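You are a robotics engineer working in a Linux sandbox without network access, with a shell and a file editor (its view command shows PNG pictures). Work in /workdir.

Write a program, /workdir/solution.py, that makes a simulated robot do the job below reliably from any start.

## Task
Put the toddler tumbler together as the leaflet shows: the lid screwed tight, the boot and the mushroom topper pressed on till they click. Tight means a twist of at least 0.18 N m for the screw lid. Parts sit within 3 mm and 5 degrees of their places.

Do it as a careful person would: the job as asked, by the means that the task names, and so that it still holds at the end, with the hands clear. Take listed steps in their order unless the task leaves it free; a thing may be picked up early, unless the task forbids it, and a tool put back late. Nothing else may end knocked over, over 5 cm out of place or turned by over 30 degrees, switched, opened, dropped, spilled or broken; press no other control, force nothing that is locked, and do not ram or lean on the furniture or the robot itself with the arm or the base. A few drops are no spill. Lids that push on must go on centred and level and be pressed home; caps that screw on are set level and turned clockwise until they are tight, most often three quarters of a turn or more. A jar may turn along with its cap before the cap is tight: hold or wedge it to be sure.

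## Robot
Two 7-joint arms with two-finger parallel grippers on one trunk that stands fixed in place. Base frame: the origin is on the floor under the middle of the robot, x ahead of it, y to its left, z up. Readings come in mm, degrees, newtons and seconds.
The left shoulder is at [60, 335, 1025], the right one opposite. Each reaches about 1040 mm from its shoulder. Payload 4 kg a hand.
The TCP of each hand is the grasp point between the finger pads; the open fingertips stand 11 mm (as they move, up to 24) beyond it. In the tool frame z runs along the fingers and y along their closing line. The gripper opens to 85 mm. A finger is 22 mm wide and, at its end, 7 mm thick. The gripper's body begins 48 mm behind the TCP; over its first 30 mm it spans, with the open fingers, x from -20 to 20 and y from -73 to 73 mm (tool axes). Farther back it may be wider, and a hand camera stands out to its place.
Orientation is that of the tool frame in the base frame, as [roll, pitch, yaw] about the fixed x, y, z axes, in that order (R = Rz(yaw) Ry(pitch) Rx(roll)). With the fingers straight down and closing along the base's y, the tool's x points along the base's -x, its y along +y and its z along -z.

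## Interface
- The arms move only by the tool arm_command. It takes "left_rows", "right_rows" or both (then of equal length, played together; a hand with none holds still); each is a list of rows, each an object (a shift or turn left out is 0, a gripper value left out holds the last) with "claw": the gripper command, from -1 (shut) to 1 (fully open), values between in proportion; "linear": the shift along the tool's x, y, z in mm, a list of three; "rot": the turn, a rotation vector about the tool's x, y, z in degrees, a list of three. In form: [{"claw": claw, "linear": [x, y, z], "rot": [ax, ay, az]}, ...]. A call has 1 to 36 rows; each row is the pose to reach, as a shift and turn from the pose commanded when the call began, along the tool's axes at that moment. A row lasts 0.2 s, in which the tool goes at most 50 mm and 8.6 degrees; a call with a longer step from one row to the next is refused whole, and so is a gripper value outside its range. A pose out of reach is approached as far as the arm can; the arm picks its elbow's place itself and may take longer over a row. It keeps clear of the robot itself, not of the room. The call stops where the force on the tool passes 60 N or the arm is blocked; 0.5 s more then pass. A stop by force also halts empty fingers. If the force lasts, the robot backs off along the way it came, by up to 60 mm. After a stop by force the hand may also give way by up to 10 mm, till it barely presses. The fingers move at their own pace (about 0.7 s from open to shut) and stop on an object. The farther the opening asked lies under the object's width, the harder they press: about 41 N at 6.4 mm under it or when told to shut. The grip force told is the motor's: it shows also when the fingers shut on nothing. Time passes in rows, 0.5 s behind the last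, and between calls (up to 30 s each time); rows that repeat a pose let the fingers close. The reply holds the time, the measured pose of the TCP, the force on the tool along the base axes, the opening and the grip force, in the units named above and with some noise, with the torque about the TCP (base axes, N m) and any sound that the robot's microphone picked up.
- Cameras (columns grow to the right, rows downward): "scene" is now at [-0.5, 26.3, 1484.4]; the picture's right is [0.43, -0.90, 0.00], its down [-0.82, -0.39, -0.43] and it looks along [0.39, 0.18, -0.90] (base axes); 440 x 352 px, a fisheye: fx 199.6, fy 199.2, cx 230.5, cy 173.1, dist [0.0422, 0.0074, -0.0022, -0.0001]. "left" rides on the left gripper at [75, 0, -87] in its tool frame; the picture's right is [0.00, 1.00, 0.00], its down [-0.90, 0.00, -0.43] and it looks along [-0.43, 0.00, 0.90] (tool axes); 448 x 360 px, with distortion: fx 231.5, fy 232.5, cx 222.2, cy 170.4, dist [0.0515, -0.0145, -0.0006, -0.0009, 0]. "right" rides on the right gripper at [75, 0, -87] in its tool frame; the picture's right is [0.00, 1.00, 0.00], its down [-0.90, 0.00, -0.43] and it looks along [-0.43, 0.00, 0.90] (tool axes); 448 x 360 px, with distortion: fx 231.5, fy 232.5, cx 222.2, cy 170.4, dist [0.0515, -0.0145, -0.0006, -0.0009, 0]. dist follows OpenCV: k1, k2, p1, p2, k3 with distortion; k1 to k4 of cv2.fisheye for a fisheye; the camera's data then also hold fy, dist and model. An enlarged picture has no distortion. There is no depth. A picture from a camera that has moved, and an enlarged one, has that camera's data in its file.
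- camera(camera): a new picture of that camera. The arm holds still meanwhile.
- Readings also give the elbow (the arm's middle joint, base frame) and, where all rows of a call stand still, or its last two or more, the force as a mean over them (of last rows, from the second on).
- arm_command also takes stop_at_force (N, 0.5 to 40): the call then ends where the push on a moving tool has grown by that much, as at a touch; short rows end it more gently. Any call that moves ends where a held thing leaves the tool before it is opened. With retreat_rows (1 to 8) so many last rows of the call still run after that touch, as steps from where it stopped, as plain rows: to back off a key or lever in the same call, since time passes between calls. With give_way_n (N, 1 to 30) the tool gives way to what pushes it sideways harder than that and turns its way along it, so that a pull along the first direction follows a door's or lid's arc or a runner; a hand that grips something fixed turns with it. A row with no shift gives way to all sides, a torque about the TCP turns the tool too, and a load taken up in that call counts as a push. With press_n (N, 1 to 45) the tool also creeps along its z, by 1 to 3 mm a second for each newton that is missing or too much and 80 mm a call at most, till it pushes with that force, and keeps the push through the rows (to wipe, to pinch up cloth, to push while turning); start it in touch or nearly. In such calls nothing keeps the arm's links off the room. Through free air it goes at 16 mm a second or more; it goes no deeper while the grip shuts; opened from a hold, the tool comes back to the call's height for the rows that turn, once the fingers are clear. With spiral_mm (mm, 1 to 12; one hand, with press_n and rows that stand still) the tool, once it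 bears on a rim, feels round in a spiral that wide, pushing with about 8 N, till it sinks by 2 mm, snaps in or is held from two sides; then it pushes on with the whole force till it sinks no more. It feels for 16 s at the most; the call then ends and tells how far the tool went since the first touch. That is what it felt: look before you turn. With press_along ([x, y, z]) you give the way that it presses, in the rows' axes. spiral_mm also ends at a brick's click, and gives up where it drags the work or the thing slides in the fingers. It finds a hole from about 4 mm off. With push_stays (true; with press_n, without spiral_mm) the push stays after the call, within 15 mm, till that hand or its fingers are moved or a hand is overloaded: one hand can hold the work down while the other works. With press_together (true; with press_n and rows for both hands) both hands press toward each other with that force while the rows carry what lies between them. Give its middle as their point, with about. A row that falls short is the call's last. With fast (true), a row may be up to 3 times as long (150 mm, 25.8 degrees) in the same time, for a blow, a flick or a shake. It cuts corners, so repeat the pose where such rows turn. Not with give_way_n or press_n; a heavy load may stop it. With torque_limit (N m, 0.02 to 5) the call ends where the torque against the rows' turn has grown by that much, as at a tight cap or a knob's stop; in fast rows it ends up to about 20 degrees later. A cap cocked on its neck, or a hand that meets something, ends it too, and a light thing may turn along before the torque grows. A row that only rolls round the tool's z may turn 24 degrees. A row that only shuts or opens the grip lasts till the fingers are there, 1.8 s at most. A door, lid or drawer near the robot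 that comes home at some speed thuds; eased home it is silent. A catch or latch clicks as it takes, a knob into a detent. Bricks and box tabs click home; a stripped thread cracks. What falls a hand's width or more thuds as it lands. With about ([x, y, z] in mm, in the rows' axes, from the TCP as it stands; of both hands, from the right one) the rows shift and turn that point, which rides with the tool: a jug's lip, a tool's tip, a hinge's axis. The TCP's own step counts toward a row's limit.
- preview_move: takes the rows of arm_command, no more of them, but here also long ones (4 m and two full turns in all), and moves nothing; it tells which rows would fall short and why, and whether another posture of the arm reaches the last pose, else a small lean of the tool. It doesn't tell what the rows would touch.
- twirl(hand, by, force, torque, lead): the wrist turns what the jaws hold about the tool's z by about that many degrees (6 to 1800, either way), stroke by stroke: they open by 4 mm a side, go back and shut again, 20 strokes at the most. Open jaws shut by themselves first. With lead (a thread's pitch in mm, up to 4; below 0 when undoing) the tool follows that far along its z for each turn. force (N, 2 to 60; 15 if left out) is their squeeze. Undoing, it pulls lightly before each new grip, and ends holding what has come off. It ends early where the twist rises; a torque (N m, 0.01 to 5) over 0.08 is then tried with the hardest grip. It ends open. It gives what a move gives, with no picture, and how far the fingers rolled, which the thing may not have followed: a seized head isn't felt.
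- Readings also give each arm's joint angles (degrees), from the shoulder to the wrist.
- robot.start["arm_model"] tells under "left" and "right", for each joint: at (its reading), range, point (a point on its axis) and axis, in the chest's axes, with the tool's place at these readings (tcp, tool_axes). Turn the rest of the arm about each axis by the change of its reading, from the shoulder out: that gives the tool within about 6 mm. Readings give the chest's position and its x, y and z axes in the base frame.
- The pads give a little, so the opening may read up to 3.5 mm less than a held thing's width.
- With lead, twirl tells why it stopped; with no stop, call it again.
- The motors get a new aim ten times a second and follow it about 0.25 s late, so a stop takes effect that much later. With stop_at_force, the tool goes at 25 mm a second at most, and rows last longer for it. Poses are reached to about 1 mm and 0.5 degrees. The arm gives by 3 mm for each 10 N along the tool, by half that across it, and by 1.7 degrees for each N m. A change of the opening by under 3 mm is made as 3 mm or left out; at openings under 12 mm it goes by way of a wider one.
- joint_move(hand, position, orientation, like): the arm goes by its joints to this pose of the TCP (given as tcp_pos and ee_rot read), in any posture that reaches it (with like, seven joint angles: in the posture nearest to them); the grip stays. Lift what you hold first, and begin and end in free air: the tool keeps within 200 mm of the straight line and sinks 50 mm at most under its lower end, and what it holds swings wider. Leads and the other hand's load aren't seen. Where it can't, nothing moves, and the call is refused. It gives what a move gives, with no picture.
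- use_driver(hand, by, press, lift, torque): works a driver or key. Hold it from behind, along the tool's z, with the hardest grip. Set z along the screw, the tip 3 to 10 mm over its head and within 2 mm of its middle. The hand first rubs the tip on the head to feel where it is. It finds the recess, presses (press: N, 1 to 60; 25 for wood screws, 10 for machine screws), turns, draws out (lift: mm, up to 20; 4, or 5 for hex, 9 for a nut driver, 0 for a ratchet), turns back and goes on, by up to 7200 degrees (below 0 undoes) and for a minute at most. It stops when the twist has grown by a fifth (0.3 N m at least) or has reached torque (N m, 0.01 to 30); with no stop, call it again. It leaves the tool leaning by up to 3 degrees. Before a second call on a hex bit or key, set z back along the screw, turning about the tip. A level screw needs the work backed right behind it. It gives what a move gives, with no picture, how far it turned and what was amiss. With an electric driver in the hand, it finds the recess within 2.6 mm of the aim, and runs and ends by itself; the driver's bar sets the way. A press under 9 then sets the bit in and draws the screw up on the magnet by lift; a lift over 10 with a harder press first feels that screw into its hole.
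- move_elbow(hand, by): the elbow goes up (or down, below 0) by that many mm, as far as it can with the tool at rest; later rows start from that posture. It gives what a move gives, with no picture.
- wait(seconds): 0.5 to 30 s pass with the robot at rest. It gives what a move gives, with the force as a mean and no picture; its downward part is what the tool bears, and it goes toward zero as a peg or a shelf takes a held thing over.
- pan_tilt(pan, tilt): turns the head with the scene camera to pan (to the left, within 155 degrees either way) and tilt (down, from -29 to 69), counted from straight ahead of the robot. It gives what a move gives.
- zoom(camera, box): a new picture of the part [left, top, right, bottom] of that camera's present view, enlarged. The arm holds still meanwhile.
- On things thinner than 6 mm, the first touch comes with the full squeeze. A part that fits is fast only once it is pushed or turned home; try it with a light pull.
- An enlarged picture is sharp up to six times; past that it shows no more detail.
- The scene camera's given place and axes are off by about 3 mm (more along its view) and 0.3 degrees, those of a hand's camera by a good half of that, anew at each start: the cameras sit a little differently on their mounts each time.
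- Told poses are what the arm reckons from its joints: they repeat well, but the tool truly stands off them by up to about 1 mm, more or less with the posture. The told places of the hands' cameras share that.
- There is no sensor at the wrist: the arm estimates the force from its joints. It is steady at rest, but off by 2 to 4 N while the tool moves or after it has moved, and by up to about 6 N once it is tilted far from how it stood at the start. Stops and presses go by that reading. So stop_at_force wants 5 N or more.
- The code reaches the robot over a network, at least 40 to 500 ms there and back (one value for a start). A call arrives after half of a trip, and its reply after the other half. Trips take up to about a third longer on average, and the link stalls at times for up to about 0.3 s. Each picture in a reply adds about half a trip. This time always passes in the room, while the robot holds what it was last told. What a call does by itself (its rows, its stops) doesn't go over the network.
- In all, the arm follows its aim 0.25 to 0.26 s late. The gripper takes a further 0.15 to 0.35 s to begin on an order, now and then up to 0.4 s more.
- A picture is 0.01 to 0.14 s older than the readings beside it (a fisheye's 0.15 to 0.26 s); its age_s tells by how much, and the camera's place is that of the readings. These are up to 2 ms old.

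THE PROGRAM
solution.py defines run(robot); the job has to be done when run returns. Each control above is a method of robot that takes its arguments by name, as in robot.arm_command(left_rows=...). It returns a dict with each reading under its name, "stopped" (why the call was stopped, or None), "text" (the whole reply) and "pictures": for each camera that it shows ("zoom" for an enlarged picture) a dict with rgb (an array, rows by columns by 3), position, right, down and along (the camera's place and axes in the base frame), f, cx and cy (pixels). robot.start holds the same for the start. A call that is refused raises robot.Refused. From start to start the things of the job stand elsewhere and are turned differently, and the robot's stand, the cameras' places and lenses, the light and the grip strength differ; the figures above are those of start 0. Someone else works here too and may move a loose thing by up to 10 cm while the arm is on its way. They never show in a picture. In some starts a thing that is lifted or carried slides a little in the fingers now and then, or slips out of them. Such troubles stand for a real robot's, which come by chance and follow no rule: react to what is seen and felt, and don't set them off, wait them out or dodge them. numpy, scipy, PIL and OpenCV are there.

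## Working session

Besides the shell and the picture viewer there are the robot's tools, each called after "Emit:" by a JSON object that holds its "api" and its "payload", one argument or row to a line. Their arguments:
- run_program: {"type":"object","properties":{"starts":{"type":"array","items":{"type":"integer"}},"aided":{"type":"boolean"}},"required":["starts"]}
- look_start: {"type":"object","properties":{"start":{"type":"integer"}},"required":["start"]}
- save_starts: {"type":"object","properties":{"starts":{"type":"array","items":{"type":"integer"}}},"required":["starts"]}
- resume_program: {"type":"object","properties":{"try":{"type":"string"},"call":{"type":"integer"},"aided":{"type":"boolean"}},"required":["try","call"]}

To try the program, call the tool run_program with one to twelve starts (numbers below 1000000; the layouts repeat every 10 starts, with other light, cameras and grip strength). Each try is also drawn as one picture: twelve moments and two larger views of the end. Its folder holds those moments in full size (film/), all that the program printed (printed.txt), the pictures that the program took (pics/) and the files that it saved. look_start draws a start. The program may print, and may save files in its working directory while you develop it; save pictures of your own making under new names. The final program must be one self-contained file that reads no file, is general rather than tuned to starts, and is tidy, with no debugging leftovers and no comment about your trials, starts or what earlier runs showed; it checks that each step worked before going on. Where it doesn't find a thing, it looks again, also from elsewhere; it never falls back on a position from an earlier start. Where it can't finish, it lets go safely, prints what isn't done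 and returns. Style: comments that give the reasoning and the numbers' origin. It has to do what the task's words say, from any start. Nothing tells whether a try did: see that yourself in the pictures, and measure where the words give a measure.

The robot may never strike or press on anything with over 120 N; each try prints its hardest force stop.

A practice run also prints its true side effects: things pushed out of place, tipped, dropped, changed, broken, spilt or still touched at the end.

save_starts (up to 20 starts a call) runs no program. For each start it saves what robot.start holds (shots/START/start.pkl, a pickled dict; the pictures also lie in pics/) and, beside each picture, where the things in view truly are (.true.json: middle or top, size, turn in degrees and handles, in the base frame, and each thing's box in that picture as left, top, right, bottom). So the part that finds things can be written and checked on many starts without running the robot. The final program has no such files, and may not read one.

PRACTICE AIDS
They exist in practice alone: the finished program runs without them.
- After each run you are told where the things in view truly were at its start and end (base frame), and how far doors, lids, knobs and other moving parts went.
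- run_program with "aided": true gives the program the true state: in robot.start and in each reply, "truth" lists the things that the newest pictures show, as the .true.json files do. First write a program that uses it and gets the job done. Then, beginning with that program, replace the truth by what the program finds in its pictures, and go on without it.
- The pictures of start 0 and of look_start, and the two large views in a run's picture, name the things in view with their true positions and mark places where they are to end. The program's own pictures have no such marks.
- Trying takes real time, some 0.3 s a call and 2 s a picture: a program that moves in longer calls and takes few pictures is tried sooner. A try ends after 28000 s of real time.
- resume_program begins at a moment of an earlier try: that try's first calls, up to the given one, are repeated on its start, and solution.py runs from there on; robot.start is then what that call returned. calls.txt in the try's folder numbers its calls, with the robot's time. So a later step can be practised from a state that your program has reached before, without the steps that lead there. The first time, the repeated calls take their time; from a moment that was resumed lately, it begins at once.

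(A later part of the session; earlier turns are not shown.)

```bash
cd /workdir && cat src/a_base.py src/b_shapes.py
```

```text
"""Put the toddler tumbler together: boot, tumbler, handle ring, lid, straw, topper.

The head camera finds the things on the table and the hand cameras measure them closely, by
fitting models of their outlines. A planner picks the hand, grip and posture for each part. Each
part is measured again in the fingers, together with its seat, just before it goes in, and each
step is checked by sight, touch or sound. Units: mm, degrees, N, N m. A pose is a 4 x 4 matrix.
"""
import warnings
from collections import namedtuple
from contextlib import contextmanager
from itertools import product

import cv2
import numpy as np
from numpy.linalg import inv, norm
from scipy.sparse.csgraph import dijkstra
from scipy.spatial import ConvexHull
from scipy.spatial.distance import cdist
from scipy.spatial.transform import Rotation

warnings.filterwarnings("ignore", "Gimbal lock")  # a level hand's angles are valid all the same

HANDS = ("left", "right")
OTHER = {"left": "right", "right": "left"}
X, Y, Z = np.eye(3)
TABLE = 740.0  # height of the table top


class Setback(Exception):
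    """A step went wrong in a way that a fresh look and another go may mend."""


class Refusal(Setback):
    """The robot has refused a call, and nothing has moved."""


# ---------------------------------------------------------------------------------- geometry

def pose(rot=np.eye(3), at=(0, 0, 0)):
    T = np.eye(4)
    T[:3, :3], T[:3, 3] = rot, at
    return T


def shift(x=0.0, y=0.0, z=0.0):
    return pose(at=(x, y, z))


def turn(axis, degrees):
    return pose(Rotation.from_rotvec(np.radians(degrees) * np.asarray(axis)).as_matrix())


def rotvec(T):
    """The rotation vector of a pose, in degrees."""
    return np.degrees(Rotation.from_matrix(T[:3, :3]).as_rotvec())


def apply(T, points):
    return np.asarray(points) @ T[:3, :3].T + T[:3, 3]


def unit(v):
    return v / (norm(v, axis=-1, keepdims=True) + 1e-12)


def angle(u, v):
    return np.degrees(np.arccos(np.clip(unit(u) @ unit(v), -1, 1)))


def heading(v):
    return np.degrees(np.arctan2(v[1], v[0]))


def swing(u, v):
    """The smallest rotation that turns direction u into v."""
    axis = np.cross(u, v)
    return turn(unit(axis) if norm(axis) > 1e-9 else X, angle(u, v))


def between(A, B, step=45.0, turn_step=8.0):
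    """Evenly spaced poses on the straight way from A (left out) to B, relative to A."""
    D = inv(A) @ B
    w = rotvec(D)
    n = int(max(1, np.ceil(norm(D[:3, 3]) / step), np.ceil(norm(w) / turn_step)))
    return [shift(*D[:3, 3] * t) @ turn(w, t) for t in np.arange(1, n + 1) / n]


def along_run(run, step, turn_step):
    """Closely spaced poses on the straight ways through a run of poses."""
    return [run[0]] + [A @ D for A, B in zip(run, run[1:]) for D in between(A, B, step, turn_step)]


def circle(radius, z, n=60):
    a = np.arange(n) * 2 * np.pi / n
    return np.stack([radius * np.cos(a), radius * np.sin(a), np.full(n, float(z))], 1)


def lathe(*profile, n=60):
    """Points of a round body with this (radius, height) profile."""
    return np.vstack([circle(r, z, n) for r, z in profile])


def corners(low, high):
    return np.array(list(product(*zip(low, high))), float)


DOWN = turn(Y, 180)  # fingers straight down, hand camera on the robot's side


# ------------------------------------------------------------------------------------ shapes
# All sizes were measured in enlarged pictures of the things. A part's frame has z along its
# axis, pointing up in the finished cup, and its origin at its foot (the ring: at its middle).

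Solid = namedtuple("Solid", "into half")  # into: to its own frame; half: (r, h) or (x, y, z)


def cylinder(radius, z0, z1, frame=np.eye(4)):
    return Solid(inv(frame @ shift(z=(z0 + z1) / 2)), np.array([radius, (z1 - z0) / 2]))


def block(low, high, frame=np.eye(4)):
    low, high = np.array(low, float), np.array(high, float)
    return Solid(inv(frame @ shift(*(low + high) / 2)), (high - low) / 2)


def distance(solids, points):
    """Signed distance of points from the nearest of some cylinders and blocks."""
    best = np.full(points.shape[:-1], np.inf)
    for into, half in solids:
        p = np.abs(apply(into, points))
        if len(half) == 2:
            p = np.stack([np.hypot(p[..., 0], p[..., 1]), p[..., 2]], -1)
        p -= half
        best = np.minimum(best, norm(np.maximum(p, 0), axis=-1) + np.minimum(p.max(-1), 0))
    return best


ANY_TURN, NO_TURN = range(0, 360, 10), (0,)


class Shape:
    """A thing's model.

    pieces: convex clouds of points, each with its colour ("grey": none to go by)
    solids: what it takes up as an obstacle
    rims:   (radius, height) of round edges that show from above
    lies:   for each way to lie on the table, the usual one first: its tilt, and the turns about
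            the vertical that look different
    colour: what to look for on the table; that of the first piece unless given
    """

    def __init__(self, pieces, solids=(), rims=(), lies=((0, NO_TURN),), colour=None):
        self.pieces, self.solids, self.rims = pieces, solids, rims
        self.faces = [np.unique(ConvexHull(p).equations.round(4), axis=0) for _, p in pieces]
        self.colour = colour or pieces[0][0]
        self.points = np.vstack([points for _, points in pieces])
        self.middle = (self.points.min(0) + self.points.max(0)) / 2
        self.radius = norm(self.points - self.middle, axis=1).max()
        self.rests = [(self.on_table(turn(X, tilt) @ shift(*-self.middle)), turns)
                      for tilt, turns in lies]
        # As a load it is a skin of points, 12 mm apart at the most along each cylinder.
        self.skin = np.vstack([np.zeros((0, 3))] + [
            apply(inv(into), circle(half[0], z, 12 if half[0] > 10 else 4))
            for into, half in solids if len(half) == 2
            for z in np.linspace(-half[1], half[1], int(half[1] / 6) + 2)])

    def on_table(self, T):
        """Pose T raised or lowered till the thing touches the table."""
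        return shift(z=TABLE - apply(T, self.points)[:, 2].min()) @ T


def handle_ring():
    """A flat ring with two handles of 8 mm rod that run out along x and then hang down."""
    pieces = [("yellow", np.array([[r * np.cos(a), r * np.sin(a), z]
                                   for a in np.radians([k, k + 7.5, k + 15])
                                   for r in (24.8, 31) for z in (-3.6, 3.6)]))
              for k in range(0, 360, 15)]
    solids = [cylinder(31, -3.6, 3.6)]
    bends = np.array([(29, 0, 0), (52.3, 0, -0.5), (59.1, 0, -5.1), (62, 0, -10.3),
                      (66.2, 0, -33.8), (52.2, 0, -66.2)])
    for side in (1, -1):
        line = bends * (side, 1, 1)
        for a, b in zip(line, line[1:]):
            frame = shift(*a) @ swing(Z, unit(b - a))
            length = norm(b - a)
            pieces.append(("yellow", apply(frame, lathe((4.1, -0.6), (4.1, length + 0.6), n=16))))
            solids.append(cylinder(4.1, 0, length, frame))
    # It lies on its rim and both tips, or on its back.
    return Shape(pieces, solids, lies=((66.8, ANY_TURN), (180, ANY_TURN)))


def leaflet():
    """A board 420 mm wide that leans back on a prop; origin mid-foot, x toward its back."""
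    lean = turn(Y, 20)
    return Shape([("white", apply(lean, corners((0, -210, 0), (2, 210, 282))))],
                 [block((-3, -212, 0), (6, 212, 285), lean), block((60, -212, 0), (200, 212, 240))],
                 lies=((0, range(-45, 46, 3)),))


SHAPES = {
    "boot": Shape([("purple", lathe((31.7, 0), (32.6, 1.5), (32.6, 26.9), (32.0, 27.5)))],
                  [cylinder(33, 0, 28)], lies=((0, NO_TURN), (90, ANY_TURN))),
    "tumbler": Shape([("teal", lathe((27, 0), (28.8, 2), (28.8, 111), (27.5, 112.5))),
                      ("grey", lathe((23.6, 112.5), (24, 133), (23.3, 136)))],
                     [cylinder(29, 0, 113.5), cylinder(24, 113.5, 136)], [(20.4, 136)],
                     ((90, ANY_TURN), (0, NO_TURN), (180, NO_TURN))),
    "ring": handle_ring(),
    "lid": Shape([("grey", lathe((28.5, 0), (28.5, 17), (27.7, 20.5))),
                  ("grey", lathe((9, 24), (8, 33.6)))],
                 [cylinder(28.5, 0, 22), cylinder(9, 22, 34)], [(27.7, 20.5), (8, 33.6), (4.5, 32)],
                 ((0, NO_TURN), (90, ANY_TURN), (146.6, ANY_TURN), (180, NO_TURN)), "white"),
    "straw": Shape([("pink", lathe((4, 0), (4, 158), n=24)), ("grey", lathe((4, 158), (4, 188), n=24))],
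                   [cylinder(4, 0, 188)], [(3, 188)]),
    "topper": Shape([("red", lathe((14.5, 12.8), (13.2, 19), (10.4, 23.4), (7.5, 25.5), (3, 27))),
                     ("grey", lathe((8.5, 0), (8.5, 12.8), n=32))],
                    [cylinder(14.5, 12.8, 27), cylinder(8.5, 0, 12.8)],
                    # Fallen, it lies on stem and rim, or anywhere on the slope of its cap.
                    lies=((0, NO_TURN), *[(tilt, ANY_TURN) for tilt in (65, 102, 122, 146, 163)],
                          (180, NO_TURN))),
    "holder": Shape([("brown", corners((-30, -30, 0), (30, 30, 46)))],
                    [block((-30, -30, 0), (30, 30, 46))], lies=((0, range(0, 90, 10)),)),
    "stand": Shape([("brown", lathe((36, 0), (36, 8))), ("brown", lathe((29, 8), (29, 78))),
                    ("brown", lathe((24, 78), (23, 88)))],
                   [cylinder(36, 0, 8), cylinder(29, 8, 89)]),
    "leaflet": leaflet(),
}
SHAPES["cup"] = Shape([(colour, points + (0, 0, z)) for name, z in (("tumbler", 4.5), ("boot", 0))
                       for colour, points in SHAPES[name].pieces if colour != "grey"])
PARTS = ("boot", "tumbler", "ring", "lid", "straw", "topper")  # in the leaflet's order

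# Height of each part's origin over the table in the finished cup: the boot's floor is 4.5 thick,
# the ring lies on the tumbler's shoulder and the lid on the ring, the straw stands on the
# tumbler's floor and reaches 12 mm into the topper.
SEAT = {"boot": 0.0, "tumbler": 4.5, "ring": 121.7, "lid": 125.3, "straw": 9.0, "topper": 185.0}
# What each part goes into or onto, and how high the mouth of that lies in its own frame.
MATE = {"tumbler": ("boot", 27.5), "ring": ("tumbler", 136.0), "lid": ("tumbler", 136.0),
        "straw": ("lid", 33.6), "topper": ("straw", 188.0)}
LID_LOOSE = 6.0  # the lid rests this much higher on the thread: two turns of 3 mm
PITCH = 3.0
STRAW_IN_HOLDER = 6.0  # the floor of the holder's bore


def fingertip(opening):
    """How far the tips reach beyond the TCP: they swing on 57.5 mm links, 11 mm when open."""
    return np.sqrt(57.5 ** 2 - (opening / 2 - 5.6) ** 2) - 33.0


def hand_balls(opening):
    """Balls (x, y, z, radius) in the tool frame that fill the hand; the first 24 are the pads."""
    y, z = opening / 2, fingertip(opening)
    pad = [(x, y + 3.5, z - back, 3.5) for x in (-7, 0, 7) for back in (3.5, 12, 22, 33)]
    links = [(0, y + 7.5, z - 14, 7), (0, y + 7.5, z - 26, 7), (0, 18, -66, 22), (0, 30, -85, 22),
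             (56, 28, -147, 25)]
    for s in (1, -1):
        links += [(5 * s, y + 10, z - 44, 10), (5 * s, y + 24, z - 50, 10),
                  (11 * s, 0.7 * y + 9, 0.7 * z - 54, 9), (4 * s, y / 2 + 43, z / 2 - 64, 11),
                  (4 * s, 60, -78, 12)]
    # The gripper's base, the wrist, a box on one side and the camera on the other.
    body = [(0, 0, -118, 42), (0, 0, -160, 40), (0, 0, -200, 40), (0, 0, -245, 45),
            (-40, 0, -88, 19), (-40, 0, -104, 19), (80, 0, -94, 21), (55, 0, -110, 12)]
    mirror = np.array([1, -1, 1, 1])
    return np.vstack([pad, pad * mirror, links, links * mirror, body])


def pads(opening):
    """The finger pads in the tool frame as pictures show them: 22 by 37.5 mm, corners rounded."""
    z = fingertip(opening) + 1.2
    edge = [(6 + 5 * np.sin(a), z - 5 + 5 * np.cos(a)) for a in np.radians(range(0, 91, 15))]
    edge.append((11, z - 37.5))
    return Shape([("grey", np.array([(s * x, side * (opening / 2 + y), z) for x, z in edge
                                     for s in (1, -1) for y in (0, 7)])) for side in (1, -1)])
```

```bash
cd /workdir && cat src/d_plan.py
```

```text
# ---------------------------------------------------------------------------------- planning

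class Kinematics:
    """One arm's chain, from the robot's own model of it. Works on many postures at once."""

    def __init__(self, model, chest):
        self.at, self.range = np.array(model["at"]), np.array(model["range"])
        self.points = apply(chest, model["point"])
        self.axes = unit(np.array(model["axis"]) @ chest[:3, :3].T)
        tool = Rotation.from_matrix(np.array(model["tool_axes"]).T).as_matrix()
        self.tool = chest @ pose(tool, model["tcp"])
        # With all joints at zero the arm points straight up, and its axes alternate z and y.
        points, axes, tool = (a[0] for a in self.forward(np.zeros(7)))
        self.sign, self.zero_tool = np.sign(axes.sum(1)), tool[:3, :3]
        self.shoulder = np.array([*points[0, :2], points[1, 2]])
        self.upper, self.fore, self.hand = np.diff([*points[1::2, 2], tool[2, 3]])

    def forward(self, q):
        """The joints' points and axes, and the tool's pose."""
        a = np.radians(np.atleast_2d(q) - self.at)[..., None, None]
        T = np.tile(np.eye(4), (len(a), 1, 1))
        points, axes = np.empty((2, len(a), 7, 3))
        for j, (point, axis) in enumerate(zip(self.points, self.axes)):
            R, K = T[:, :3, :3], np.cross(np.eye(3), axis)
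            points[:, j], axes[:, j] = R @ point + T[:, :3, 3], R @ axis
            R[:] = R @ (np.eye(3) + np.sin(a[:, j]) * K + (1 - np.cos(a[:, j])) * (K @ K))
            T[:, :3, 3] = points[:, j] - R @ point
        return points, axes, T @ self.tool

    def follow(self, q, T, rounds=2):
        """Go to tool pose T by the least joint motion, as arm_command does; also the miss."""
        for _ in range(rounds):
            points, axes, now = self.forward(q)
            # Turns count as arcs of 300 mm, about the hand's length.
            J = np.concatenate([np.cross(axes, now[:, None, :3, 3] - points), 300 * axes], 2)
            twist = np.cross(now[:, :3, :3], T[..., :3, :3], axis=-2).sum(-1) / 2
            miss = np.hstack([T[..., :3, 3] - now[:, :3, 3], 300 * twist])
            gain = J.transpose(0, 2, 1) @ J + 10.0 ** 2 * np.eye(6)  # damped near full stretch
            q = q + np.degrees(J @ np.linalg.solve(gain, miss[..., None]))[..., 0]
        return q, norm(miss, axis=1)

    def inverse(self, T):
        """Postures for a tool pose, with the elbow up to 75 degrees to either side of the top."""
        wrist = T[:3, 3] - T[:3, 2] * self.hand - self.shoulder
        cos = (wrist @ wrist - self.upper ** 2 - self.fore ** 2) / (2 * self.upper * self.fore)
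        if abs(cos) >= 1:
            return np.zeros((0, 7))
        bend, along = np.arccos(cos), unit(wrist)
        top = unit(Z - along * along[2])
        side = np.radians(np.arange(-75, 76, 15))[:, None]
        out = np.cos(side) * top + np.sin(side) * np.cross(along, top)
        a = np.arctan2(self.fore * np.sin(bend), self.upper + self.fore * cos)
        x, z = np.sin(a) * along - np.cos(a) * out, np.cos(a) * along + np.sin(a) * out
        upper = np.stack([x, np.cross(z, x), z], 2)
        fore = upper @ turn(Y, np.degrees(bend))[:3, :3]
        hand = fore.transpose(0, 2, 1) @ T[:3, :3] @ self.zero_tool.T

        def zyz(M, s):
            return np.stack([np.arctan2(s * M[:, 1, 2], s * M[:, 0, 2]),
                             s * np.arccos(np.clip(M[:, 2, 2], -1, 1)),
                             np.arctan2(s * M[:, 2, 1], -s * M[:, 2, 0])], 1)

        q = np.vstack([np.hstack([zyz(upper, s), np.full_like(side, bend), zyz(hand, w)])
                       for s in (1, -1) for w in (1, -1)])
        q = np.degrees(q) * self.sign
        return q[self.margin(q) > 0]  # good to a few degrees: the links' offsets are left out

    def margin(self, q):
        return np.minimum(q - self.range[:, 0], self.range[:, 1] - q).min(-1)

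    @staticmethod
    def link_balls(points):
        """Centres of balls of LINK radius from the middle of the upper arm to the wrist."""
        shoulder, elbow, wrist = (points[:, j, None] for j in (1, 3, 5))
        t = np.linspace(0, 1, 6)[:, None]
        return np.hstack([elbow + (shoulder - elbow) * t[1:] * 0.7, elbow + (wrist - elbow) * t])


LEVEL = 0.03  # joint_move refuses to tip the fingers up by more than about this slope
LINK = 56.0  # the links are 92 mm thick and slightly cranked
# Keep-outs: both tables, what stands on the neighbouring one, the walls behind and on the right,
# and the robot's own shoulder plate and mast. Till the table has been looked over, the straw in
# its holder, the tallest thing within reach, might stand anywhere on it.
ROOM = {"table": [block((470, -760, 0), (1300, 2000, TABLE))],
        "unseen": [block((470, -760, 0), (1300, 2000, TABLE + 200))],
        "rest": [block((520, 640, 0), (1300, 2000, 830)),
                 block((1180, -2000, 0), (2000, 2000, 2500)),
                 block((-2000, -2000, 0), (2000, -850, 2500)),
                 block((-120, -430, 820), (140, 430, 900)), cylinder(90, 0, 1600)]}

# Ways through a run of tool poses: the postures at its start and its end, and their costs.
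Ways = namedtuple("Ways", "first last cost")
Load = namedtuple("Load", "name pose opening")  # the pose is in the tool frame


class World:
    """Where everything is, and the questions of reach and room that follow from that."""

    def __init__(self, start):
        chest = pose(np.array(start["chest axes"]).T, start["chest position"])
        self.arms = {h: Kinematics(start["arm_model"][h], chest) for h in HANDS}
        self.room = dict(ROOM)
        self.things = {}  # name: pose, for all that is not in a hand
        self.loads = {}  # hand: Load
        self.joints, self.opening = {}, {}
        self.booked = {h: [] for h in HANDS}  # postures that an arm is about to pass through
        self.edges = (490.0, -600.0, 560.0)  # the table's front, right and left, till measured
        self.random = np.random.default_rng(0)
        self.setbacks = 0  # in the present step

    def whim(self, n):
        """Chance costs that grow with the setbacks, so that a new go takes another way."""
        return self.random.random(n) * min(self.setbacks, 4) / 2

    @contextmanager
    def suppose(self, **changes):
        """Within the block, some things are taken to be at other poses, or (None) to be gone."""
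        things = self.things
        self.things = {name: T for name, T in {**things, **changes}.items() if T is not None}
        try:
            yield
        finally:
            self.things = things

    def body(self, hand):
        """Balls in the tool frame for a hand and what it holds."""
        balls, load = hand_balls(self.opening[hand]), self.loads.get(hand)
        if load:
            skin = apply(load.pose, SHAPES[load.name].skin)
            balls = np.vstack([balls, np.column_stack([skin, np.zeros(len(skin))])])
        return balls

    def arm_balls(self, hand, later=()):
        """Centres and radii of balls that fill an arm as it stands, and in later postures."""
        points, _, tools = self.arms[hand].forward([self.joints[hand], *later])
        links, balls = Kinematics.link_balls(points).reshape(-1, 3), self.body(hand)
        return (np.vstack([links] + [apply(T, balls[:, :3]) for T in tools]),
                np.concatenate([np.full(len(links), LINK)] + [balls[:, 3]] * len(tools)))

    def book(self, hand, run):
        """Keep the other arm out of the way of a run that this one is about to make."""
        q, self.booked[hand] = self.joints[hand], []
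        for T in along_run(run, 40, 30)[1:]:
            q = self.arms[hand].follow(q, T)[0]
            self.booked[hand].append(q[0])

    def room_at(self, points, radii=0.0, skip=(), beside=None):
        """Room left round balls, up to 60 mm; beside names an arm that counts as an obstacle."""
        radii = np.broadcast_to(radii, points.shape[:-1])
        fixed = [solid for name, solids in self.room.items() if name not in skip for solid in solids]
        room = np.minimum(distance(fixed, points) - radii, 60.0)
        for name, T in self.things.items():
            shape = SHAPES[name]
            near = norm(points - apply(T, shape.middle), axis=-1) - radii < shape.radius + 100
            if name not in skip and near.any():
                gap = distance(shape.solids, apply(inv(T), points[near])) - radii[near]
                room[near] = np.minimum(room[near], gap)
        if beside:
            centres, sizes = self.arm_balls(beside, self.booked[beside])
            near = ((points > centres.min(0) - 180) & (points < centres.max(0) + 180)).all(-1)
            gap = (cdist(points[near], centres) - sizes).min(1) - radii[near]
            room[near] = np.minimum(room[near], gap - 10)  # the other arm's model is coarse too
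        return room

    def hand_room(self, poses, balls, skip=(), beside=None):
        """The least room round a hand's balls at each of some tool poses."""
        poses = np.array(poses)
        points = balls[:, :3] @ poses[:, :3, :3].transpose(0, 2, 1) + poses[:, None, :3, 3]
        return self.room_at(points, balls[:, 3], skip, beside).min(1)

    def run_room(self, run, balls, skip=(), beside=None):
        """The least room round a hand's balls on the straight ways through some tool poses."""
        return self.hand_room(along_run(run, 12, 8), balls, skip, beside).min()

    def ways(self, hand, run, beside=None):
        """The postures from which the arm gets through a run of tool poses in straight lines."""
        arm = self.arms[hand]
        q = arm.inverse(run[0]) if run[0][2, 2] < LEVEL else ()
        first, margin = None, np.full(len(q), 180.0)
        for T in along_run(run, 70, 20):
            if not len(q):
                return None
            q, miss = arm.follow(q, T, 3)
            first = q if first is None else first
            margin = np.minimum(margin, arm.margin(q))
            keep = (miss < 3) & (margin > 7)  # the robot's own posture may differ by a few degrees
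            q, first, margin = q[keep], first[keep], margin[keep]
        points = np.stack([arm.forward(ends)[0] for ends in (first, q)], 1)
        links = Kinematics.link_balls(points.reshape(-1, 7, 3))
        room = self.room_at(links, LINK, (), beside).min(1).reshape(-1, 2).min(1)
        # Liked: joints far from their ends, links far from things, the elbow high and on its side.
        elbow = points[:, 0, 3] * (1, np.sign(arm.shoulder[1]), 1)
        cost = ((np.maximum(28 - margin, 0) / 14) ** 2 + np.maximum(50 - room, 0) / 30
                + np.maximum(1350 - elbow[:, 2], 0) / 250 + np.maximum(150 - elbow[:, 1], 0) / 100)
        keep = room > 15
        return Ways(first[keep], q[keep], cost[keep]) if keep.any() else None

    def cheapest(self, options):
        """The least cost, posture included, of some (cost, hand, run); infinite if none works."""
        least = np.inf
        for cost, hand, run in sorted(options, key=lambda option: option[0]):
            ways = cost < least and self.ways(hand, run)
            least = min(least, cost + ways.cost.min()) if ways else least
        return least

    def posture_room(self, hand, q):
        """Room round the whole arm. Tipping the hand up, or a load off the table, uses it up too."""
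        points, _, tools = self.arms[hand].forward(q)
        room = np.minimum.reduce([
            self.room_at(Kinematics.link_balls(points), LINK, (), OTHER[hand]).min(1),
            self.hand_room(tools, self.body(hand), (), OTHER[hand]),
            25 + (LEVEL - tools[:, 2, 2]) * 250])
        if hand in self.loads:
            name, held, _ = self.loads[hand]
            x, y, _ = (tools @ held @ np.append(SHAPES[name].middle, 1))[:, :3].T
            front, right, left = self.edges
            room = np.minimum.reduce([room, x - front, y - right, left - y])
        return room

    def route(self, hand, goal):
        """Postures that lead to a goal by straight joint moves, if any: a lazily checked road map."""
        arm, start = self.arms[hand], self.joints[hand]
        ends = np.array([start, goal])
        end_room = np.minimum(self.posture_room(hand, ends), 25) - 3

        def free(a, b):
            # 25 mm of room on the way, or little less than the start and the goal have.
            q = np.linspace(a, b, int(np.abs(b - a).max() / 2) + 3)
            away = np.abs(q[:, None] - ends).max(2)
            need = end_room + away * np.maximum(0.25, -end_room / 12)
            return (self.posture_room(hand, q) > np.minimum(need.min(1), 25)).all()

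        if free(start, goal):
            return [goal]
        for spread in (0, 20, 40, 60):
            # Postures along the direct way, more of them at its ends: scattered, then with the
            # tool raised, and half of them drawn in toward the robot.
            line = start + np.clip(self.random.uniform(-0.4, 1.4, (120, 1)), 0, 1) * (goal - start)
            line[40:] += self.random.normal(0, spread, (80, 7)) * self.random.random((80, 1))
            tools = arm.forward(line)[2]
            tools[:, 2, 3] = np.maximum(tools[:, 2, 3], TABLE + 50) + self.random.uniform(10, 200, 120)
            tools[::2, :2, 3] += self.random.uniform((-160, -60), (20, 60), (60, 2))
            for _ in range(8):  # in small steps, as the arm may be nearly stretched
                line += np.clip(arm.follow(line, tools, 1)[0] - line, -8, 8)
            line = line[arm.margin(line) > 5]
            nodes = np.vstack([ends, line[self.posture_room(hand, line) > 28]])
            at = arm.forward(nodes)[2][:, :3, 3]
            # Each leg costs a stop. A load is kept low, so that it can't fall far.
            toll = 20 + (np.maximum(at[:, 2] - at[:2, 2].max(), 0) / 2 if hand in self.loads else 0)
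            length = cdist(nodes, nodes) + cdist(at, at) / 8 + toll
            checked = set()
            for _ in range(120):
                total, before = dijkstra(length, indices=0, return_predecessors=True)
                if np.isinf(total[1]):
                    break
                path = [1]
                while path[0]:
                    path.insert(0, before[path[0]])
                for leg in zip(path, path[1:]):
                    if leg not in checked and not free(*nodes[list(leg)]):
                        length[leg] = length[leg[::-1]] = np.inf
                        length[:, max(leg)] += 25  # its other legs are likely blocked as well
                        break
                    checked.add(leg)
                else:
                    return list(nodes[path[1:]])
        return None
```

```bash
cd /workdir && cat src/c_vision.py
```

```text
# ------------------------------------------------------------------------------------ vision
# A colour is taken as (log R/G, log B/G) less that of the table top, which cancels shade and
# the camera's cast. Each class lies along its own direction in that plane; measured on the
# things: direction and spread in degrees, least and greatest distance from the table's colour.
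COLOURS = {"teal": (175, 28, 0.22, 9), "purple": (67, 18, 0.35, 9), "pink": (31, 14, 0.28, 9),
           "red": (4, 13, 0.45, 9), "brown": (-36, 26, 0.15, 0.6), "yellow": (-83, 14, 0.35, 9),
           "white": (108, 45, 0.04, 0.25)}
TABLE_COLOUR = (0.07, -0.17)  # a camera's cast shifts it by 0.1 at the most


def ramp(value, width):
    """A soft step from 0 to 1 at zero."""
    return np.clip(0.5 + value / width, 0, 1)


def sample(image, uv):
    """Values of an image at pixel positions, an array of rows by columns by 2."""
    return cv2.remap(image, uv.astype(np.float32), None, cv2.INTER_LINEAR)


class Sight:
    """A camera without distortion, and where the hands were when it looked.

    frames: the tool poses by hand; the base frame is added under None
    balls: centres and radii of what the arms take up
    """

    def __init__(self, camera, f, centre, size, frames, balls):
        self.camera, self.f, self.centre, self.size = camera, f, np.array(centre), np.array(size)
        self.frames, self.balls = {None: np.eye(4), **frames}, balls

    def project(self, points):
        p = apply(inv(self.camera), points)
        return self.f * p[..., :2] / np.maximum(p[..., 2:], 1) + self.centre

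    def rays(self, uv):
        xy = (np.asarray(uv) - self.centre) / self.f
        return unit(np.concatenate([xy, np.ones_like(xy[..., :1])], -1) @ self.camera[:3, :3].T)

    def ground(self, uv, height=TABLE):
        """Where the rays through pixels come down to a height."""
        rays, eye = self.rays(uv), self.camera[:3, 3]
        return eye + rays * (height - eye[2]) / np.minimum(rays[..., 2:], -0.01)

    def pixels(self):
        return np.dstack(np.meshgrid(*map(np.arange, self.size)))

    def scale(self, point):
        """Pixels per mm at a point."""
        return self.f / max(apply(inv(self.camera), point)[2], 30)


class View(Sight):
    """An enlarged picture; doubt is how far its camera may stand from the told place."""

    def __init__(self, rgb, camera, f, centre, frames, balls, doubt):
        super().__init__(camera, f, centre, rgb.shape[1::-1], frames, balls)
        self.rgb, self.doubt = rgb, doubt
        soft = cv2.GaussianBlur(rgb.astype(np.float32), (0, 0), 1.0) + 4
        chroma = np.log(soft[..., ::2] / soft[..., 1:2]) - TABLE_COLOUR
        bare = (norm(chroma, axis=2) < 0.25) & (soft[..., 1] > 60)
        if bare.mean() > 0.05:
            chroma -= np.median(chroma[bare], 0)
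        hue, depth = np.degrees(np.arctan2(chroma[..., 1], chroma[..., 0])), norm(chroma, axis=2)
        self.like = {name: (ramp(spread - np.abs((hue - way + 180) % 360 - 180), 8)
                            * ramp(depth - least, least / 2) * (depth < most)).astype(np.float32)
                     for name, (way, spread, least, most) in COLOURS.items()}
        self.like["white"] *= soft[..., 1] > 70
        self.bare = (depth < 0.12) & (self.like["white"] < 0.5) & (soft[..., 1] > 40)
        # Contrast per pixel, as a share of the brightness there.
        level = 8 * (soft.mean(2, keepdims=True) + 30)
        gx, gy = (cv2.Sobel(soft, -1, *way) / level for way in ((1, 0), (0, 1)))
        self.slopes = np.dstack([(gx * gx).sum(2), (gx * gy).sum(2), (gy * gy).sum(2)])

    def edge(self, colour, uv, normal):
        """Contrast across a line at these pixels, and how well that suits a piece's outline."""
        nx, ny = normal[..., 0], normal[..., 1]
        xx, xy, yy = np.moveaxis(sample(self.slopes, uv), -1, 0)
        contrast = np.sqrt(np.maximum(nx * nx * xx + 2 * nx * ny * xy + ny * ny * yy, 0))
        # Grain gives about 0.005. Slopes that run another way belong to some other edge.
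        score = contrast / (contrast + 0.03) * (contrast ** 2 / (xx + yy + 1e-9)) ** 2
        if colour in COLOURS:
            inside, outside = (sample(self.like[colour], uv + s * 2.5 * normal) for s in (-1, 1))
            score *= np.maximum(inside - outside, 0)
        return contrast, score

    def paint(self, shape, T, canvas, scale=1.0, origin=0.0, value=None):
        """Draw a thing's silhouette: by default 1 where it has its colour, else 2."""
        eye = apply(inv(T), self.camera[:3, 3])
        for colour, points in sorted(shape.pieces, key=lambda piece: -norm(piece[1].mean(0) - eye)):
            uv = (self.project(apply(T, points)) + 0.5) * scale - 0.5 - origin
            cv2.fillConvexPoly(canvas, cv2.convexHull((uv * 8).astype(np.int32)),
                               value or (1 if colour == shape.pieces[0][0] else 2), shift=3)
        return canvas


class Body:
    """A thing as a fit sees it.

    carrier: the hand in whose tool frame the pose is given, or None for the base frame
    doubt: how far off that pose may be, along and about the carrier's axes; None: it stays
    After a fit, seen tells for each view how many mm of outline should show, and what share does.
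    """

    def __init__(self, shape, T, doubt=None, carrier=None):
        self.shape, self.pose, self.doubt, self.carrier = shape, T, doubt, carrier
        self.seen, self.pivot, self.modes = [], None, None

    def place(self, view):
        return view.frames[self.carrier] @ self.pose

    def support(self, least=0.5):
        """The length of outline that shows beyond the least share."""
        length, share = np.array(self.seen).T
        return length @ (share - least) * (length.sum() > self.shape.radius)

    def shows(self, least=0.5):
        return self.support(least) > 0

    def errors(self, view, point):
        """After a fit: how each independent error, at its likely size, would move a point."""
        frame = view.frames[self.carrier]
        lever = apply(inv(frame), point) - self.pivot
        return frame[:3, :3] @ (self.modes[:3] + np.radians(np.cross(self.modes[3:].T, lever)).T)


def entry(faces, eye, rays):
    """How far rays go before they enter a convex piece; infinite where they miss it."""
    speed, gap = rays @ faces[:, :3].T, faces[:, :3] @ eye + faces[:, 3]
    t = -gap / np.where(np.abs(speed) < 1e-9, 1e-9, speed)
    near, far = np.where(speed < 0, t, 0).max(1), np.where(speed < 0, np.inf, t).min(1)
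    return np.where(near < far, near, np.inf)


def outline(view, body, others, spacing=5.0):
    """Points (part frame) of the edges that a view should show, their normals and colours."""
    shape, T, eye = body.shape, body.place(view), view.camera[:3, 3]
    loops = []
    for colour, points in shape.pieces:
        uv = view.project(apply(T, points)).astype(np.float32)
        loops.append((colour, points[cv2.convexHull(uv, returnPoints=False)[:, 0]], 0.7))
    # Rims lie a little inside their piece, so that may come up to 4 mm before them.
    loops += [("rim", circle(r, z), 4.0) for r, z in shape.rims
              if unit(apply(inv(T), eye) - z * Z)[2] > 0.15]
    found = []
    for index, (colour, loop, slack) in enumerate(loops):
        loop = np.vstack([loop, loop[:1]])
        uv = view.project(apply(T, loop))
        along = np.append(0, np.cumsum(norm(np.diff(uv, axis=0), axis=1)))
        at = np.arange(spacing / 2, min(along[-1], 5000), spacing)
        points = np.column_stack([np.interp(at, along, c) for c in loop.T])
        normal = unit(np.diff(uv, axis=0)[np.searchsorted(along, at) - 1] @ [[0, -1], [1, 0]])
        found.append((points, normal, np.full(len(at), colour, "U8"),
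                      np.full(len(at), index), np.full(len(at), slack)))
    points, normal, colours, piece, slack = (np.concatenate(a) for a in zip(*found))
    uv = view.project(apply(T, points))
    keep = ((uv > 5) & (uv < view.size - 5)).all(1) & (apply(inv(view.camera) @ T, points)[:, 2] > 20)

    # What counts is the ray just outside the edge: it has to get past everything nearer, and
    # must not end on more of the same colour.
    rays, depth = view.rays(uv + 2 * normal), norm(apply(T, points) - eye, axis=1)
    for other in [body] + [b for b in others if b is not body]:
        P = other.place(view)
        if not (norm(np.cross(apply(P, other.shape.middle) - eye, rays), axis=1)
                < other.shape.radius).any():
            continue
        for index, faces in enumerate(other.shape.faces):
            t = entry(faces, apply(inv(P), eye), rays @ P[:3, :3])
            same = (colours == other.shape.pieces[index][0]) & (colours != "grey")
            keep &= np.where(same, np.isinf(t), t > depth - slack) | (other is body) & (piece == index)
    centres, radii = view.balls
    ahead = rays @ (centres - eye).T
    beside = np.sqrt(np.maximum(((centres - eye) ** 2).sum(1) - ahead ** 2, 0))
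    keep &= ~((beside < radii + 1.5) & (ahead > radii) & (ahead < depth[:, None] + 3)).any(1)
    return points[keep], normal[keep], colours[keep]


def find_edges(view, uv, normal, colours, roam, reach):
    """How far along its normal each outline point finds its edge, and how good that edge is.

    The outline first slides as a whole, by up to roam pixels, to where it suits best; each point
    then looks reach pixels to either side.
    """
    def scores(at):
        contrast, score = np.zeros((2,) + at.shape[:2])
        for colour in set(colours):
            i = colours == colour
            contrast[i], score[i] = view.edge(colour, at[i], normal[i, None])
        return contrast, score

    slide = np.zeros(2)
    if roam:
        steps = np.arange(-int(roam / 1.5), int(roam / 1.5) + 1) * 1.5
        slides = np.array(list(product(steps, steps)))
        total = scores(uv[:, None] + slides)[1].sum(0)
        slide = slides[(total * (1 - 0.15 * (norm(slides, axis=1) / roam) ** 2)).argmax()]
    t = np.arange(-reach - 0.5, reach + 1, 0.5)
    contrast, score = scores((uv + slide)[:, None] + t[:, None] * normal[:, None])
    before, here, after = contrast[:, :-2], contrast[:, 1:-1], contrast[:, 2:]
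    score = score[:, 1:-1] * (here >= np.maximum(before, after))
    best = np.arange(len(uv)), (score * np.exp(-(t[1:-1] / reach) ** 2)).argmax(1)
    peak = (after - before)[best] / np.maximum((2 * here - before - after)[best], 1e-9) / 4
    return t[1:-1][best[1]] + np.clip(peak, -0.5, 0.5) + normal @ slide, score[best]


def fit(views, bodies):
    """Move the doubtful bodies till their outlines lie on the edges in all views.

    Unknowns besides the poses: a shift of each camera, so that things in one picture are placed
    well against each other, and how much too fat each outline is drawn, so that a small error of
    size isn't taken for one of distance.
    """
    free = [b for b in bodies if b.doubt is not None]
    pairs = list(product(range(len(views)), range(len(free))))
    sigma = np.concatenate([b.doubt for b in free] + [[v.doubt] * 3 for v in views]
                           + [[0.25] * len(pairs)]) + 1e-3
    x, cameras, starts = np.zeros(len(sigma)), [v.camera for v in views], [b.pose for b in free]
    # A loose thing turns about its middle, a held one about the grip.
    pivots = [np.zeros(3) if b.carrier else apply(b.pose, b.shape.middle) for b in free]
    information = prior = np.diag(sigma ** -2.0)
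    for round_, reach in enumerate((7, 7, 5, 3, 3, 2)):
        rows = []
        for body in free:
            body.seen = []
        for k, (v, b) in enumerate(pairs):
            view, body = views[v], free[b]
            points, normal, colours = outline(view, body, bodies)
            if len(points) < 4:
                body.seen.append((0, 0))
                continue
            scale = view.scale(apply(body.place(view), points.mean(0)))
            roam = min(2.5 * scale * (max(body.doubt[:3]) + view.doubt), 60) if round_ == 0 else 0
            points = apply(body.pose, points)
            M = inv(view.camera) @ view.frames[body.carrier]
            p = apply(M, points)
            miss, score = find_edges(view, view.f * p[:, :2] / p[:, 2:] + view.centre,
                                     normal, colours, roam, reach + 0.5)
            # Change of the miss with a point's motion, in the camera's axes and the carrier's.
            push = np.column_stack([normal, -(normal * p[:, :2]).sum(1) / p[:, 2]]) * view.f / p[:, 2:]
            along = push @ M[:3, :3]
            J = np.zeros((len(p), len(x)))
            J[:, 6 * b:6 * b + 6] = np.hstack(
                [along, np.radians(np.cross(points - pivots[b] - x[6 * b:6 * b + 3], along))])
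            J[:, 6 * len(free) + 3 * v:][:, :3] = -push
            miss += J @ x
            J[:, k - len(pairs)] = scale
            rows.append((J, miss, np.minimum(score / 0.4, 1) ** 2))
            hit = (score > 0.15) & (np.abs(miss - J @ x) < 1.2 + 0.25 * scale)
            body.seen.append((len(p) * 5 / scale, hit.mean()))
        if not rows:
            break
        J, miss, trust = (np.concatenate(a) for a in zip(*rows))
        weight = trust
        for tolerance in (reach, reach / 2, reach / 3, reach / 3):
            # An edge is good to a pixel, and its neighbours' errors are much the same.
            A = J.T * weight / 2.0 ** 2
            information = A @ J + prior
            x = np.linalg.solve(information, A @ miss)
            weight = trust / (1 + ((miss - J @ x) / tolerance) ** 2) ** 2
        for b, body in enumerate(free):
            step, spin = x[6 * b:6 * b + 3], x[6 * b + 3:6 * b + 6]
            body.pose = shift(*pivots[b] + step) @ turn(spin, 1) @ shift(*-pivots[b]) @ starts[b]
        for v, view in enumerate(views):
            view.camera = cameras[v] @ shift(*x[6 * len(free) + 3 * v:][:3])
    for view, camera in zip(views, cameras):
        view.camera = camera
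    modes = inv(np.linalg.cholesky(information)).T
    for b, body in enumerate(free):
        body.pivot, body.modes = pivots[b], modes[6 * b:6 * b + 6]


def coloured(view, shape, searched):
    own = ((view.like[shape.colour] > 0.5) & searched).astype(np.uint8)
    return cv2.morphologyEx(own, cv2.MORPH_OPEN, np.ones((3, 3)))  # fringes have mixed colours


def spot(view, shape, searched):
    """Search the marked pixels for a thing on the table: pairs of score and rough Body.

    Its silhouette gains a point for each pixel of its own colour and loses one on bare table.
    Anything else might be in front of it, and counts for nothing.
    """
    own = coloured(view, shape, searched)
    _, _, stats, middles = cv2.connectedComponentsWithStats(own)
    best = {}
    for blob in 1 + np.argsort(-stats[1:, 4])[:3]:
        # Work at a size where the thing is 70 pixels across, with room for it all round the blob.
        size = shape.radius * view.scale(view.ground(middles[blob]))
        k = min(35 / size, 1.0)
        half = int(2.2 * size * k) + 4
        origin = np.round(middles[blob] * k) - half
        own_map, bare_map = (cv2.warpAffine(
            cv2.resize(m.astype(np.float32), None, fx=k, fy=k, interpolation=cv2.INTER_AREA),
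            np.column_stack([np.eye(2), -origin]), (2 * half, 2 * half))
            for m in (own, view.bare & searched))

        def match(T):
            drawn = view.paint(shape, T, np.zeros(own_map.shape, np.uint8), k, origin)
            x, y, w, h = cv2.boundingRect(drawn)
            if w * h == 0:
                return 0.0, T
            drawn = drawn[y:y + h, x:x + w]
            _, score, _, corner = cv2.minMaxLoc(sum(
                cv2.matchTemplate(m, part.astype(np.float32), cv2.TM_CCORR)
                for m, part in ((own_map, drawn == 1), (-bare_map, drawn > 0))))
            here = apply(T, shape.middle)
            there = view.ground(view.project(here) + np.subtract(corner, (x, y)) / k, here[2])
            return score / k ** 2 * (score > 0.08 * drawn.astype(bool).sum()), shift(*there - here) @ T

        for i, (rest, turns) in enumerate(shape.rests):
            at = view.ground(middles[blob], apply(rest, shape.middle)[2])
            for _ in range(2):  # the silhouette changes with the place
                matches = [match(shift(*at[:2]) @ turn(Z, yaw) @ rest) for yaw in turns]
                score, T = max(matches, key=lambda m: m[0])
                at = apply(T, shape.middle)
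            # End for end, a lying thing has much the same silhouette: its edges have to tell.
            reverse = [m for m in matches if norm(rotvec(inv(T) @ m[1])) > 120]
            for end, group in enumerate((matches, reverse)):
                best[i, end] = max(group + [best.get((i, end), (0, None))], key=lambda m: m[0])
    top = max([score for score, _ in best.values()], default=0)
    # The coarser the picture, the more speaks for the usual way to lie.
    return [(score * (1 if i else 1.1 + 0.4 / view.scale(T[:3, 3])),
             Body(shape, T, (4, 4, 0, 0, 0, 6 * (len(shape.rests[i][1]) > 1))))
            for (i, _), (score, T) in best.items() if score > top / 2]


def spot_straw(view, shape, searched):
    """The same for a fallen straw, by the line that its 158 mm of pink draw in the picture."""
    uv = view.pixels()[coloured(view, shape, searched) > 0].astype(np.float32)
    width = 8 * view.scale(view.ground(np.median(uv, axis=0))) if len(uv) else 1
    if len(uv) < 3 * width ** 2:
        return
    way, middle = cv2.fitLine(uv, cv2.DIST_L1, 0, 0.01, 0.01).reshape(2, 2)
    uv = uv[np.abs((uv - middle) @ (way[1], -way[0])) < 1.5 * width]
    way, middle = cv2.fitLine(uv, cv2.DIST_L2, 0, 0.01, 0.01).reshape(2, 2)
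    ends = middle + np.percentile((uv - middle) @ way, (0.2, 99.8))[:, None] * way
    rise = np.sin(np.radians(np.arange(-70, 71)))[:, None]  # level at index 70
    for foot, top in (ends, ends[::-1]):
        height = TABLE + 4 + 188 * np.maximum(-rise, 0)
        feet, tops = view.ground(foot, height), view.ground(top, height + 158 * rise)
        poses = [shift(*at) @ swing(Z, unit(axis)) for at, axis in zip(feet, tops - feet)]
        excess = norm(tops - feet, axis=1) - 158
        # It lies flat, perhaps with one end hidden, or leans so that its length comes out right.
        for slide in (0, excess[70]):
            yield 1.2, Body(shape, poses[70] @ shift(z=slide), (2, 2, 0, 0, 0, 2))
        for i in np.flatnonzero(np.diff(np.sign(excess))):
            yield 1.0, Body(shape, poses[i], (2, 2, 2, 2, 2, 2))


def table_edges(view):
    """Front, right and left edge of the table, from the largest patch of its colour."""
    _, labels, stats, _ = cv2.connectedComponentsWithStats(
        cv2.erode(view.bare.astype(np.uint8), np.ones((5, 5))))
    x, y, _ = view.ground(view.pixels()[labels == 1 + stats[1:, 4].argmax()]).T
    # Medians over strips, as a wall of much the same colour may join the patch in places. The
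    # table's front face has its colour too, and from above seems to add 12 mm. It is 1200 wide.
    front = np.median([x[abs(y - at) < 25].min(initial=600) for at in range(-300, 301, 50)]) + 12
    left = np.median([y[abs(x - at) < 15].max(initial=450) for at in range(520, 761, 30)])
    return front, left - 1200, left


def search(view, name, known, edges):
    """The pose of a thing on the table, if a view shows it among the known ones."""
    x, y, _ = np.moveaxis(view.ground(view.pixels()), 2, 0)
    covered = ((x < edges[0]) | (x > 1170) | (y < edges[1]) | (y > edges[2])).astype(np.uint8)
    for centre, radius in zip(*view.balls):
        if apply(inv(view.camera), centre)[2] > 1.2 * radius + 10:
            cv2.circle(covered, view.project(centre).astype(int).tolist(),
                       int((1.15 * radius + 2) * view.scale(centre)), 1, -1)
    # The leaflet's drawings, and the bright ends of tumbler and straw, would pass for parts.
    others = [Body(SHAPES[other], T) for other, T in known.items()]
    for body in others:
        view.paint(body.shape, body.pose, covered, value=1)
    shape, choices = SHAPES[name], [(0, 0, None)]
    searched = cv2.dilate(covered, np.ones((5, 5))) == 0
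    guesses = list((spot_straw if name == "straw" else spot)(view, shape, searched))
    if name == "straw" and "holder" in known:
        guesses.append((2.0, Body(shape, known["holder"] @ shift(z=STRAW_IN_HOLDER), (3, 3, 0, 1, 1, 0))))
    for propped in (False, True):
        for score, body in guesses:
            if propped:  # no way to lie flat suits well, so it may have come to rest on something
                score, body.doubt = 0.8 * score, (5, 5, 8, 12, 12, 8)
            for _ in range(4 if propped else 1):
                fit([view], [body] + others)
            drawn = (view.paint(shape, body.pose, np.zeros_like(covered)) == 1) & searched
            sunk = apply(body.pose, shape.points)[:, 2].min() < TABLE - 4
            if body.shows() and drawn.any() and not sunk:
                filled, share = view.like[shape.colour][drawn].mean(), body.seen[0][1]
                choices.append((score * filled * share ** 2, share, body.pose))
        _, share, T = max(choices, key=lambda choice: choice[0])
        if share > 0.7 or name not in PARTS:
            break
    return T


def mosaic(pictures):
    """Join enlargements of one camera's view: the picture, its focal length and its centre."""
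    f = np.mean([p["f"] for p in pictures])
    spans = np.array([(np.array([(0, 0), p["rgb"].shape[1::-1]]) - (p["cx"], p["cy"])) * f / p["f"]
                      for p in pictures])
    low, high = spans[:, 0].min(0), spans[:, 1].max(0)
    rgb = np.zeros((*np.round(high - low).astype(int)[::-1], 3), np.uint8)
    for p, (corner, _) in zip(pictures, spans):
        cv2.warpAffine(p["rgb"], np.column_stack([np.eye(2) * f / p["f"], corner - low]),
                       rgb.shape[1::-1], rgb, borderMode=cv2.BORDER_TRANSPARENT)
    return rgb, f, -low


def camera_pose(picture):
    axes = np.column_stack([picture[k] for k in ("right", "down", "along")])
    return pose(Rotation.from_matrix(axes).as_matrix(), picture["position"])
```

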